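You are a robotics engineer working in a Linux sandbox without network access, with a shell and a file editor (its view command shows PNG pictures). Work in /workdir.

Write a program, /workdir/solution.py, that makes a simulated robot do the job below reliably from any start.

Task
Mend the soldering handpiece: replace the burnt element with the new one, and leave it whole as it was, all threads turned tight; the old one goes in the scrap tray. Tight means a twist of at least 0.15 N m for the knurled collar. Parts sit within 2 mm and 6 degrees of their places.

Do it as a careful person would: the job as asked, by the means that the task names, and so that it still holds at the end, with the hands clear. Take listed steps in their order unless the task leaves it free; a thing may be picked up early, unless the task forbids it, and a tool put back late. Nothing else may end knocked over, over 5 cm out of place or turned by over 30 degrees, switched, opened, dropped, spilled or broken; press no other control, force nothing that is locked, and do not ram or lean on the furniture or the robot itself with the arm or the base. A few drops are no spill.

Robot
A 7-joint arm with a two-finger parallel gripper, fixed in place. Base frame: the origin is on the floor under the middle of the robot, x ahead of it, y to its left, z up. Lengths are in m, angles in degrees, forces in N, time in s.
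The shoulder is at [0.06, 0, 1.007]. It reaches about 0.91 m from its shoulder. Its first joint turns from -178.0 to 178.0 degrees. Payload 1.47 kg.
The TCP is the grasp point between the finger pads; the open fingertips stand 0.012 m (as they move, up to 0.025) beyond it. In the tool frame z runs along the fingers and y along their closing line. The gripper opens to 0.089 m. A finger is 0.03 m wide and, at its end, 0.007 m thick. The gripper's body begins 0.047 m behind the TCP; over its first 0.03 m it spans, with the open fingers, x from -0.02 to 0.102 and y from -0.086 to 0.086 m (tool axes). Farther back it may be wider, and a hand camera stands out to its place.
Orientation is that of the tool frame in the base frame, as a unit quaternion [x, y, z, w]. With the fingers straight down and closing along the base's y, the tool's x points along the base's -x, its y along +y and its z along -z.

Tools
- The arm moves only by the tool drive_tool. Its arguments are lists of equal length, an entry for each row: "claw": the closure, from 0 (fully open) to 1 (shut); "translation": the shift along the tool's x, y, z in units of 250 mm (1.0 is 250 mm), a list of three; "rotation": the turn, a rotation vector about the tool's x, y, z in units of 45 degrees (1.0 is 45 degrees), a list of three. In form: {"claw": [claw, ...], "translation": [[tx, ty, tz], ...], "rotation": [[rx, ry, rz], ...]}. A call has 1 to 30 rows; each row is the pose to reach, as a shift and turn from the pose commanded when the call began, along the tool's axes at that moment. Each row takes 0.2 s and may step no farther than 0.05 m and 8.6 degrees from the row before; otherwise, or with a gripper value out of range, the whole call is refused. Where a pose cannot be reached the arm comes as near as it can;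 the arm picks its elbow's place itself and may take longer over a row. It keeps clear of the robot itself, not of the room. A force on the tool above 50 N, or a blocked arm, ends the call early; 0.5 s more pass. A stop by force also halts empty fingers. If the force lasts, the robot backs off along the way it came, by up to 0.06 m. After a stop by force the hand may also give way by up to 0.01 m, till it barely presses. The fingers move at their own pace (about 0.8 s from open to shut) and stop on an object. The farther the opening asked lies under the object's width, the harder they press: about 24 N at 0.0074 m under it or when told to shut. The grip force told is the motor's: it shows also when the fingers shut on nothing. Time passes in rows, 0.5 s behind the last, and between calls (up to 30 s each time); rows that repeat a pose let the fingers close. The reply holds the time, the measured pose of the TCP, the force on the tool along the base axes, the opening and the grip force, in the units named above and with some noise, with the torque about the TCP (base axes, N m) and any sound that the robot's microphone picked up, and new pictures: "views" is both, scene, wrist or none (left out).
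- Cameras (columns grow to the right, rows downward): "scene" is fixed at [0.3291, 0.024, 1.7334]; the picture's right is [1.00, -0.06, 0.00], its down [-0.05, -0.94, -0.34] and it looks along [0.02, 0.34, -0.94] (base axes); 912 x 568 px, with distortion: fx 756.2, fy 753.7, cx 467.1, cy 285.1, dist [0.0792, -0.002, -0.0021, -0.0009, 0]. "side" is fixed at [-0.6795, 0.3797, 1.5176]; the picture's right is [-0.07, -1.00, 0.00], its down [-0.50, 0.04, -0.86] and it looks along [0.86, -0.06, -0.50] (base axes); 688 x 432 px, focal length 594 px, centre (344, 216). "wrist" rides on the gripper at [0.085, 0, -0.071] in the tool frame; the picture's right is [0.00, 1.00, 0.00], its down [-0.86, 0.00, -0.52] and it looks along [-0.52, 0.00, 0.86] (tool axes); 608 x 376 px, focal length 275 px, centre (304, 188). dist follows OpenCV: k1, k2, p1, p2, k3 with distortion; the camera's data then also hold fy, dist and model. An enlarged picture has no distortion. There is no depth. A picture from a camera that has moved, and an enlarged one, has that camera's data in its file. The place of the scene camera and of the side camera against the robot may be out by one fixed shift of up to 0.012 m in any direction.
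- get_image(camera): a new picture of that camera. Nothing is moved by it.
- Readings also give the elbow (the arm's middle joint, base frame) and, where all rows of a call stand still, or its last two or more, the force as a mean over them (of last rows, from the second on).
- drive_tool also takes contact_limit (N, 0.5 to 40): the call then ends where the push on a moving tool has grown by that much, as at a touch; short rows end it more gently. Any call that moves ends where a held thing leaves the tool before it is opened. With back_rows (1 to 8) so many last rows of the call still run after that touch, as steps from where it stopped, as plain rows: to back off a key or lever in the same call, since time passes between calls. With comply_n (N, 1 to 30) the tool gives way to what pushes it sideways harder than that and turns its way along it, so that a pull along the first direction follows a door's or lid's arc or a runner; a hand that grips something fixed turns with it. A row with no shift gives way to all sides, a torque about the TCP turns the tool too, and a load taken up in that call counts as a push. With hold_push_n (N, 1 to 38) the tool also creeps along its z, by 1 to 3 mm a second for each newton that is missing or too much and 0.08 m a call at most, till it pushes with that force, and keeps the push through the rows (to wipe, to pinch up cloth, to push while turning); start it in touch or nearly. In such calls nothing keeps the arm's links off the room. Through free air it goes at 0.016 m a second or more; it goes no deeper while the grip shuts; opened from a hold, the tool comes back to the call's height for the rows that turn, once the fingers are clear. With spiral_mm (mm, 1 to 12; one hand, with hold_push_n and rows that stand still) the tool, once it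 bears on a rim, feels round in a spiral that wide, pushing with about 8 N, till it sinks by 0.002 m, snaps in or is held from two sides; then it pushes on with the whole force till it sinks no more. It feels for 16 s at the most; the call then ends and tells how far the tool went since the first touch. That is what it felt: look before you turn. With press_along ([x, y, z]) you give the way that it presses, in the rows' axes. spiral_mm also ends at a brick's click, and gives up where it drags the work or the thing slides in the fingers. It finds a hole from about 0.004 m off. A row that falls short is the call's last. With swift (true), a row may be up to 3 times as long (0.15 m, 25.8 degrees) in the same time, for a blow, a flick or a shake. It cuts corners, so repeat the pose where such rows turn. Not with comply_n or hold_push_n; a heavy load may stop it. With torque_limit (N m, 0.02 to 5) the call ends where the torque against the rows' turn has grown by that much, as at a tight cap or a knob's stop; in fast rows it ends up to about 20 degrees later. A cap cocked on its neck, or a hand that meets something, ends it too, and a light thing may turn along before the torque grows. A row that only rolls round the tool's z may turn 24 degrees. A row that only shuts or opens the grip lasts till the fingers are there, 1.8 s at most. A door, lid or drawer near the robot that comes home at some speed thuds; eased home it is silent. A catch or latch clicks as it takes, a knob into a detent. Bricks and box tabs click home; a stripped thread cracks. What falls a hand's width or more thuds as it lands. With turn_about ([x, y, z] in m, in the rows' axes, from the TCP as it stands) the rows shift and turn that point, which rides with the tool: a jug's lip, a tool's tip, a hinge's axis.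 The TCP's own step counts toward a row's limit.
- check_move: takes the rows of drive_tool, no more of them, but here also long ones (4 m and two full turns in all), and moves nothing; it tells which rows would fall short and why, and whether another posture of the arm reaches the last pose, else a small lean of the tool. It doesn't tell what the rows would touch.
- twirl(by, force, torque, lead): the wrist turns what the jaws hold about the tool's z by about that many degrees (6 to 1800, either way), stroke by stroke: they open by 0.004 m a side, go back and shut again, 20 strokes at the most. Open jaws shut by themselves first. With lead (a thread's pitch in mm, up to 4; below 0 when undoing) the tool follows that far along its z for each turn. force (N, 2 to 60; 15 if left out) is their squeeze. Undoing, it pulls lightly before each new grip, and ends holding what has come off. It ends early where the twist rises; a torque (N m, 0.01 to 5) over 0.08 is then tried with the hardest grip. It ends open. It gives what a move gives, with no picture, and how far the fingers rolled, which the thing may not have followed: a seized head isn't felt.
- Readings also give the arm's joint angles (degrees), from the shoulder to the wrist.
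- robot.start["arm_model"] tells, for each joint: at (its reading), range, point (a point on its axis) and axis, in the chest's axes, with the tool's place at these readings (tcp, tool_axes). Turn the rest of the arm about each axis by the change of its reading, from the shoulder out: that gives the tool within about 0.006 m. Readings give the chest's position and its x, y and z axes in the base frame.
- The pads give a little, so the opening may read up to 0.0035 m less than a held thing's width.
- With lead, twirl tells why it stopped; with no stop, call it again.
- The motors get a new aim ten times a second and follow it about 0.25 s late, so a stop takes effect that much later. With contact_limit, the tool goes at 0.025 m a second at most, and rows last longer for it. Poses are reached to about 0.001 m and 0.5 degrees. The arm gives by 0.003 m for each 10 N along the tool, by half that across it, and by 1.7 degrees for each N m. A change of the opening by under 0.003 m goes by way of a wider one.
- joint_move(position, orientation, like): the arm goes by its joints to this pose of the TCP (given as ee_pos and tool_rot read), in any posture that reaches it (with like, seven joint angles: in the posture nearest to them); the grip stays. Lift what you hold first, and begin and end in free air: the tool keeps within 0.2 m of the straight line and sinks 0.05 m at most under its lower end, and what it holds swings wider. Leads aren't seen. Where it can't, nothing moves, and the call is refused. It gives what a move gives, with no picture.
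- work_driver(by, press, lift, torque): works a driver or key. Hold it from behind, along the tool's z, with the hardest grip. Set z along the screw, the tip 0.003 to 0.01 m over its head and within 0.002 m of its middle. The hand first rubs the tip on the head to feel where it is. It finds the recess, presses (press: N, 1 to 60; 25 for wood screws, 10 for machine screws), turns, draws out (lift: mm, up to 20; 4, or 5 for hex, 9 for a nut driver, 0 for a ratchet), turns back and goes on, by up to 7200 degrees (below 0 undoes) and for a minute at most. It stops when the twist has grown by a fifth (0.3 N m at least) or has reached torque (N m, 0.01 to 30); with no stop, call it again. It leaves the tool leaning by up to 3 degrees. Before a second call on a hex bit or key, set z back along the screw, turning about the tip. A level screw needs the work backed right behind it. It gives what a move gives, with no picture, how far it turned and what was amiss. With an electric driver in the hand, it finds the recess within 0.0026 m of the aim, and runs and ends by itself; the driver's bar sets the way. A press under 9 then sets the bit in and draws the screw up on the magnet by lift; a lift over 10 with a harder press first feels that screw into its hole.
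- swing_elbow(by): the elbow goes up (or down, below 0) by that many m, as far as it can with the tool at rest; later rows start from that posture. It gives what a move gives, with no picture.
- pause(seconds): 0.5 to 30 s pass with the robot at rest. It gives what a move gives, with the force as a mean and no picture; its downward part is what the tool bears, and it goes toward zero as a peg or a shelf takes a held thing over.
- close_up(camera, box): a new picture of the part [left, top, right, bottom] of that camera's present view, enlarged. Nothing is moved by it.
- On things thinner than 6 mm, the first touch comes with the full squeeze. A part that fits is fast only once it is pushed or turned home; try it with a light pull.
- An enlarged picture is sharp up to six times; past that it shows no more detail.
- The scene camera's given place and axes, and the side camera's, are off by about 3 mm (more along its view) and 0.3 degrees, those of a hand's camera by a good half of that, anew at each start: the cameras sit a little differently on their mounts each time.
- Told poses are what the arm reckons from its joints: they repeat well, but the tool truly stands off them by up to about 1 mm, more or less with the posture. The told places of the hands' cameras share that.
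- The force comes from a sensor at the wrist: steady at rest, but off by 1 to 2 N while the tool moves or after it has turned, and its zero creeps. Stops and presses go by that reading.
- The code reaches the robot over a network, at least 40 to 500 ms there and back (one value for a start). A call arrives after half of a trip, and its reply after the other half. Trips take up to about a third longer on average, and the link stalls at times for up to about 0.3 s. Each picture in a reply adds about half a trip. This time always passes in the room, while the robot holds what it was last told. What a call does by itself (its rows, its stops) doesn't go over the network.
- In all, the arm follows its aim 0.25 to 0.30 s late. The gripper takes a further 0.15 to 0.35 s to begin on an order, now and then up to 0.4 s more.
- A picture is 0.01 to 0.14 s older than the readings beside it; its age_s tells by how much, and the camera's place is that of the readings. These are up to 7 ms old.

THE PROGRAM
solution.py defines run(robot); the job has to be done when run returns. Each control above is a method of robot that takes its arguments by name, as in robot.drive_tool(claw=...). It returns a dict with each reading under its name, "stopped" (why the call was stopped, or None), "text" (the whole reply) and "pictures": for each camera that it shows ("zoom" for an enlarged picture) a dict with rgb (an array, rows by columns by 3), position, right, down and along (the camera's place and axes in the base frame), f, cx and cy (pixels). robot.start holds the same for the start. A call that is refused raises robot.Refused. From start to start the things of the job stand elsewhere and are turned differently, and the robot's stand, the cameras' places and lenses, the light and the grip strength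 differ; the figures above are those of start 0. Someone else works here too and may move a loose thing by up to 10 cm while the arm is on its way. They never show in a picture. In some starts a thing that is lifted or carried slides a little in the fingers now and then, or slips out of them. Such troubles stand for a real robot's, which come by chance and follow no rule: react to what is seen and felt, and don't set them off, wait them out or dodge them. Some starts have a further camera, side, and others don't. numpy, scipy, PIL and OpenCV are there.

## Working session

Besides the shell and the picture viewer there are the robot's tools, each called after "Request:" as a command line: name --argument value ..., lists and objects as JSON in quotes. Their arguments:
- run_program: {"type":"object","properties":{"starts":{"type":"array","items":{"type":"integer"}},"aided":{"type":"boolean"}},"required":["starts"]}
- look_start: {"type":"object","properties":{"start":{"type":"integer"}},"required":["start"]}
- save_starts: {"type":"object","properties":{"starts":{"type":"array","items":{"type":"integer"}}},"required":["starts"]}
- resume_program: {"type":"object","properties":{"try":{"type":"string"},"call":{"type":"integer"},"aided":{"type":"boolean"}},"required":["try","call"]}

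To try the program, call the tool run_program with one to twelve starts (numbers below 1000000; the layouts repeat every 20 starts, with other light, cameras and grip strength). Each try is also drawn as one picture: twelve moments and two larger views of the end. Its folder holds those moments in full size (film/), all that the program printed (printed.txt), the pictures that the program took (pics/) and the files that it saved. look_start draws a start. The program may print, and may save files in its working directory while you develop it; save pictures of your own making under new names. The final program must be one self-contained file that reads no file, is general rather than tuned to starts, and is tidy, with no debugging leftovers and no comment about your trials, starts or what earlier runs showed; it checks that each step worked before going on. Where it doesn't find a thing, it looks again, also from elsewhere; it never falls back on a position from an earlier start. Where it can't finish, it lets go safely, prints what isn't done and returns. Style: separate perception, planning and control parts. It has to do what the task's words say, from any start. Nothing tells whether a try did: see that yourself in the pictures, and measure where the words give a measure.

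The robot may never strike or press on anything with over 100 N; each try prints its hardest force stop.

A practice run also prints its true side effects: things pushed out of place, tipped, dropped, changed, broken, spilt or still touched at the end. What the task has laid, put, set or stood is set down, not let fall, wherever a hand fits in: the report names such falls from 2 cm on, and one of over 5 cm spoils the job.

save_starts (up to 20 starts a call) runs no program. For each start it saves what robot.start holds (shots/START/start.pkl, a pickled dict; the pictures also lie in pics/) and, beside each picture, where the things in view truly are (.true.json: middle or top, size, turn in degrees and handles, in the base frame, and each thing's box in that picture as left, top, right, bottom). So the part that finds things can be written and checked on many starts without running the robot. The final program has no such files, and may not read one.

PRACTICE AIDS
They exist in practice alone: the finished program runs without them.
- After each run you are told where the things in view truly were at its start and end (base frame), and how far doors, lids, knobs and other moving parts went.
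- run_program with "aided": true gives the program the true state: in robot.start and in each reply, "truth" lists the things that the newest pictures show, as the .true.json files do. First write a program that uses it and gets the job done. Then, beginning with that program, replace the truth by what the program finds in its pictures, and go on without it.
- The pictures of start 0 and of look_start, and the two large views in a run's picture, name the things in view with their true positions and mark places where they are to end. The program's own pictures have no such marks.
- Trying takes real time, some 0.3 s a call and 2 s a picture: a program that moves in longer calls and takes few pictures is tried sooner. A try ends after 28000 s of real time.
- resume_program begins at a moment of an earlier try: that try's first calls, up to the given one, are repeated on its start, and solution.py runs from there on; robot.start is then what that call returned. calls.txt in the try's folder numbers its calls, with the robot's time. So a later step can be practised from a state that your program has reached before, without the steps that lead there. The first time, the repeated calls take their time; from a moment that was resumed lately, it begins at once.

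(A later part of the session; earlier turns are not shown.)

View /workdir/dev/final_zooms.png

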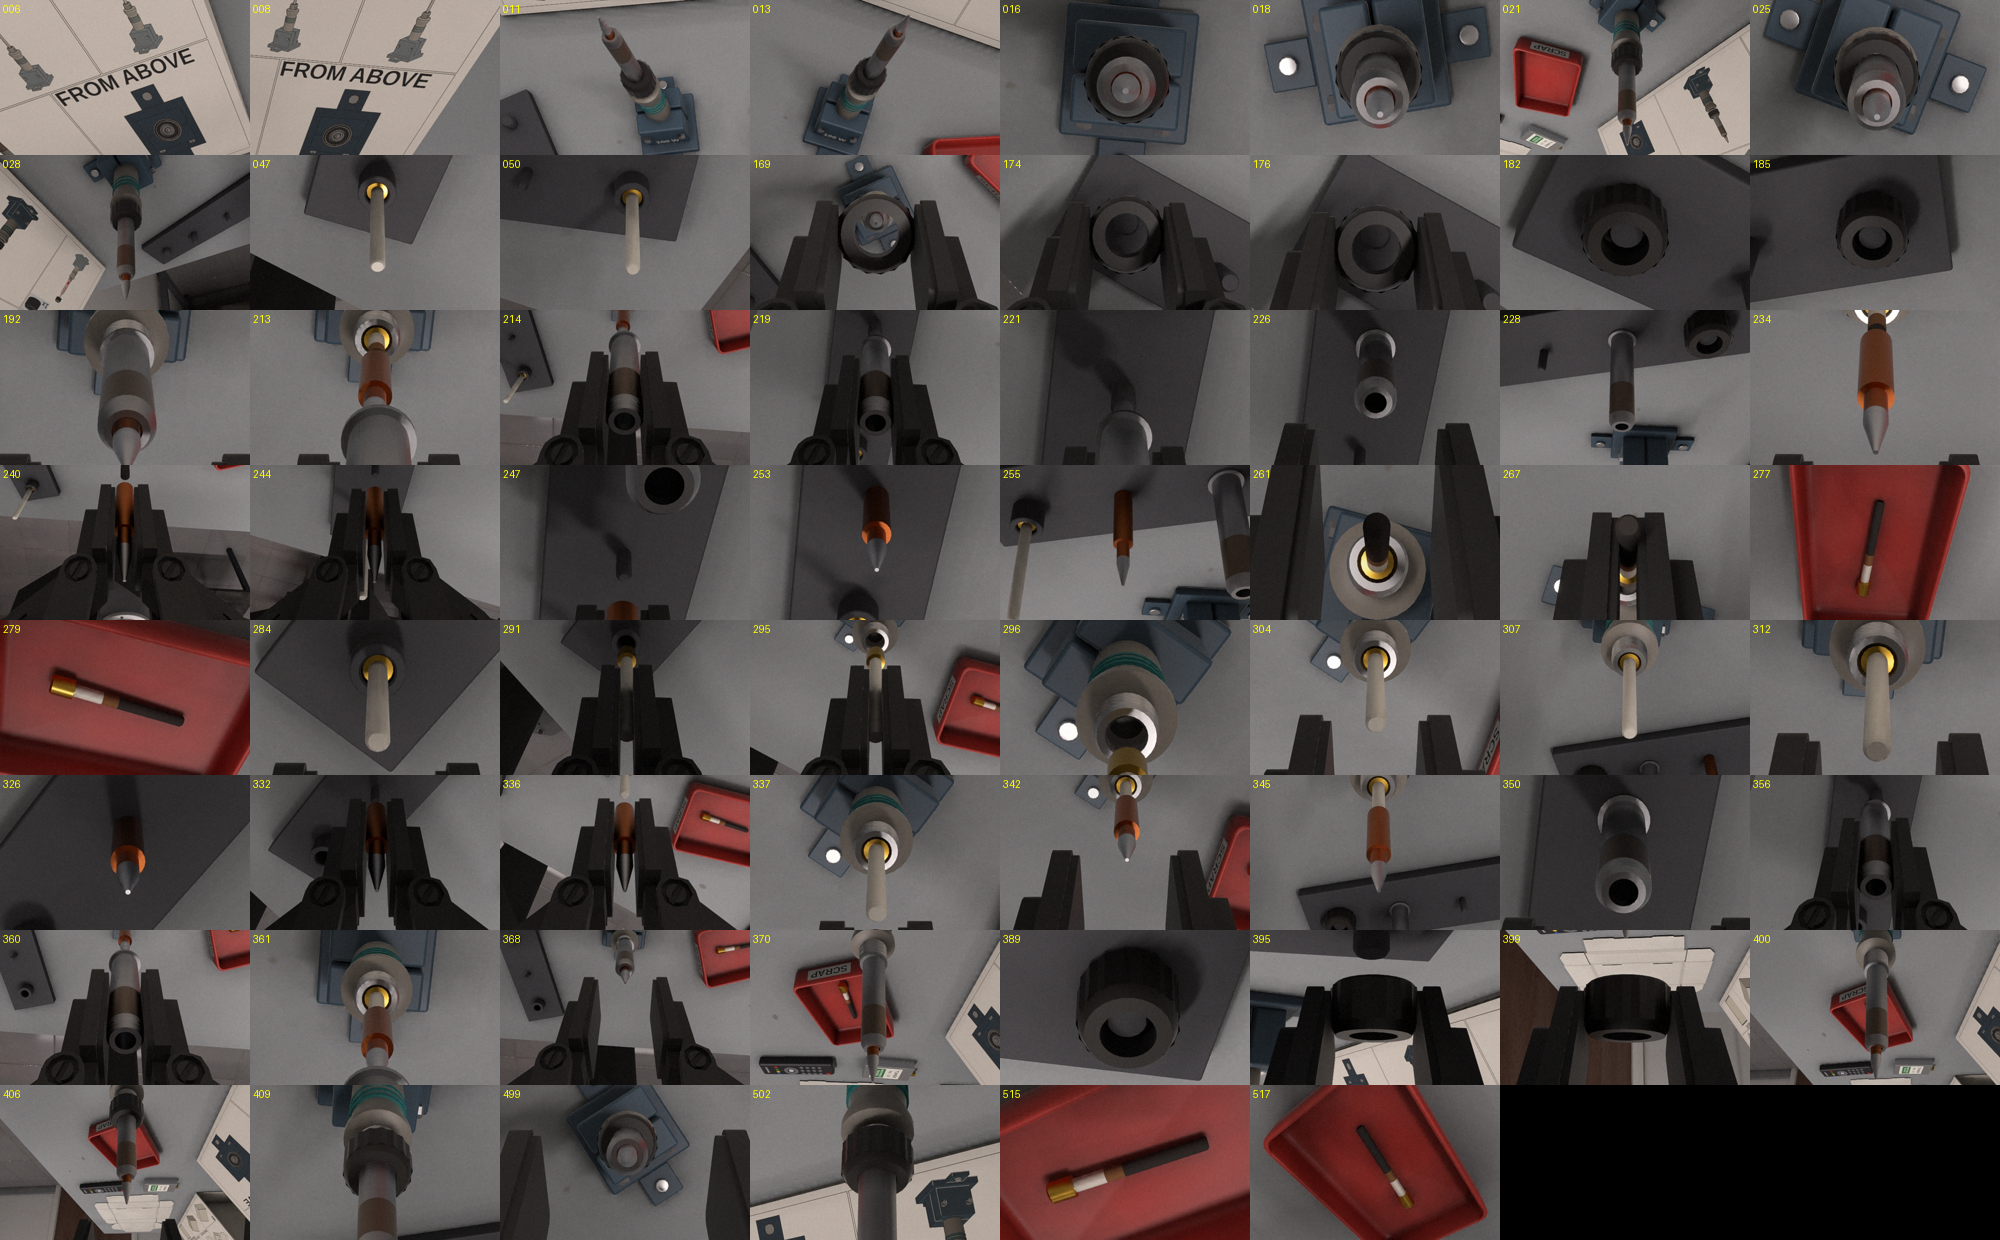

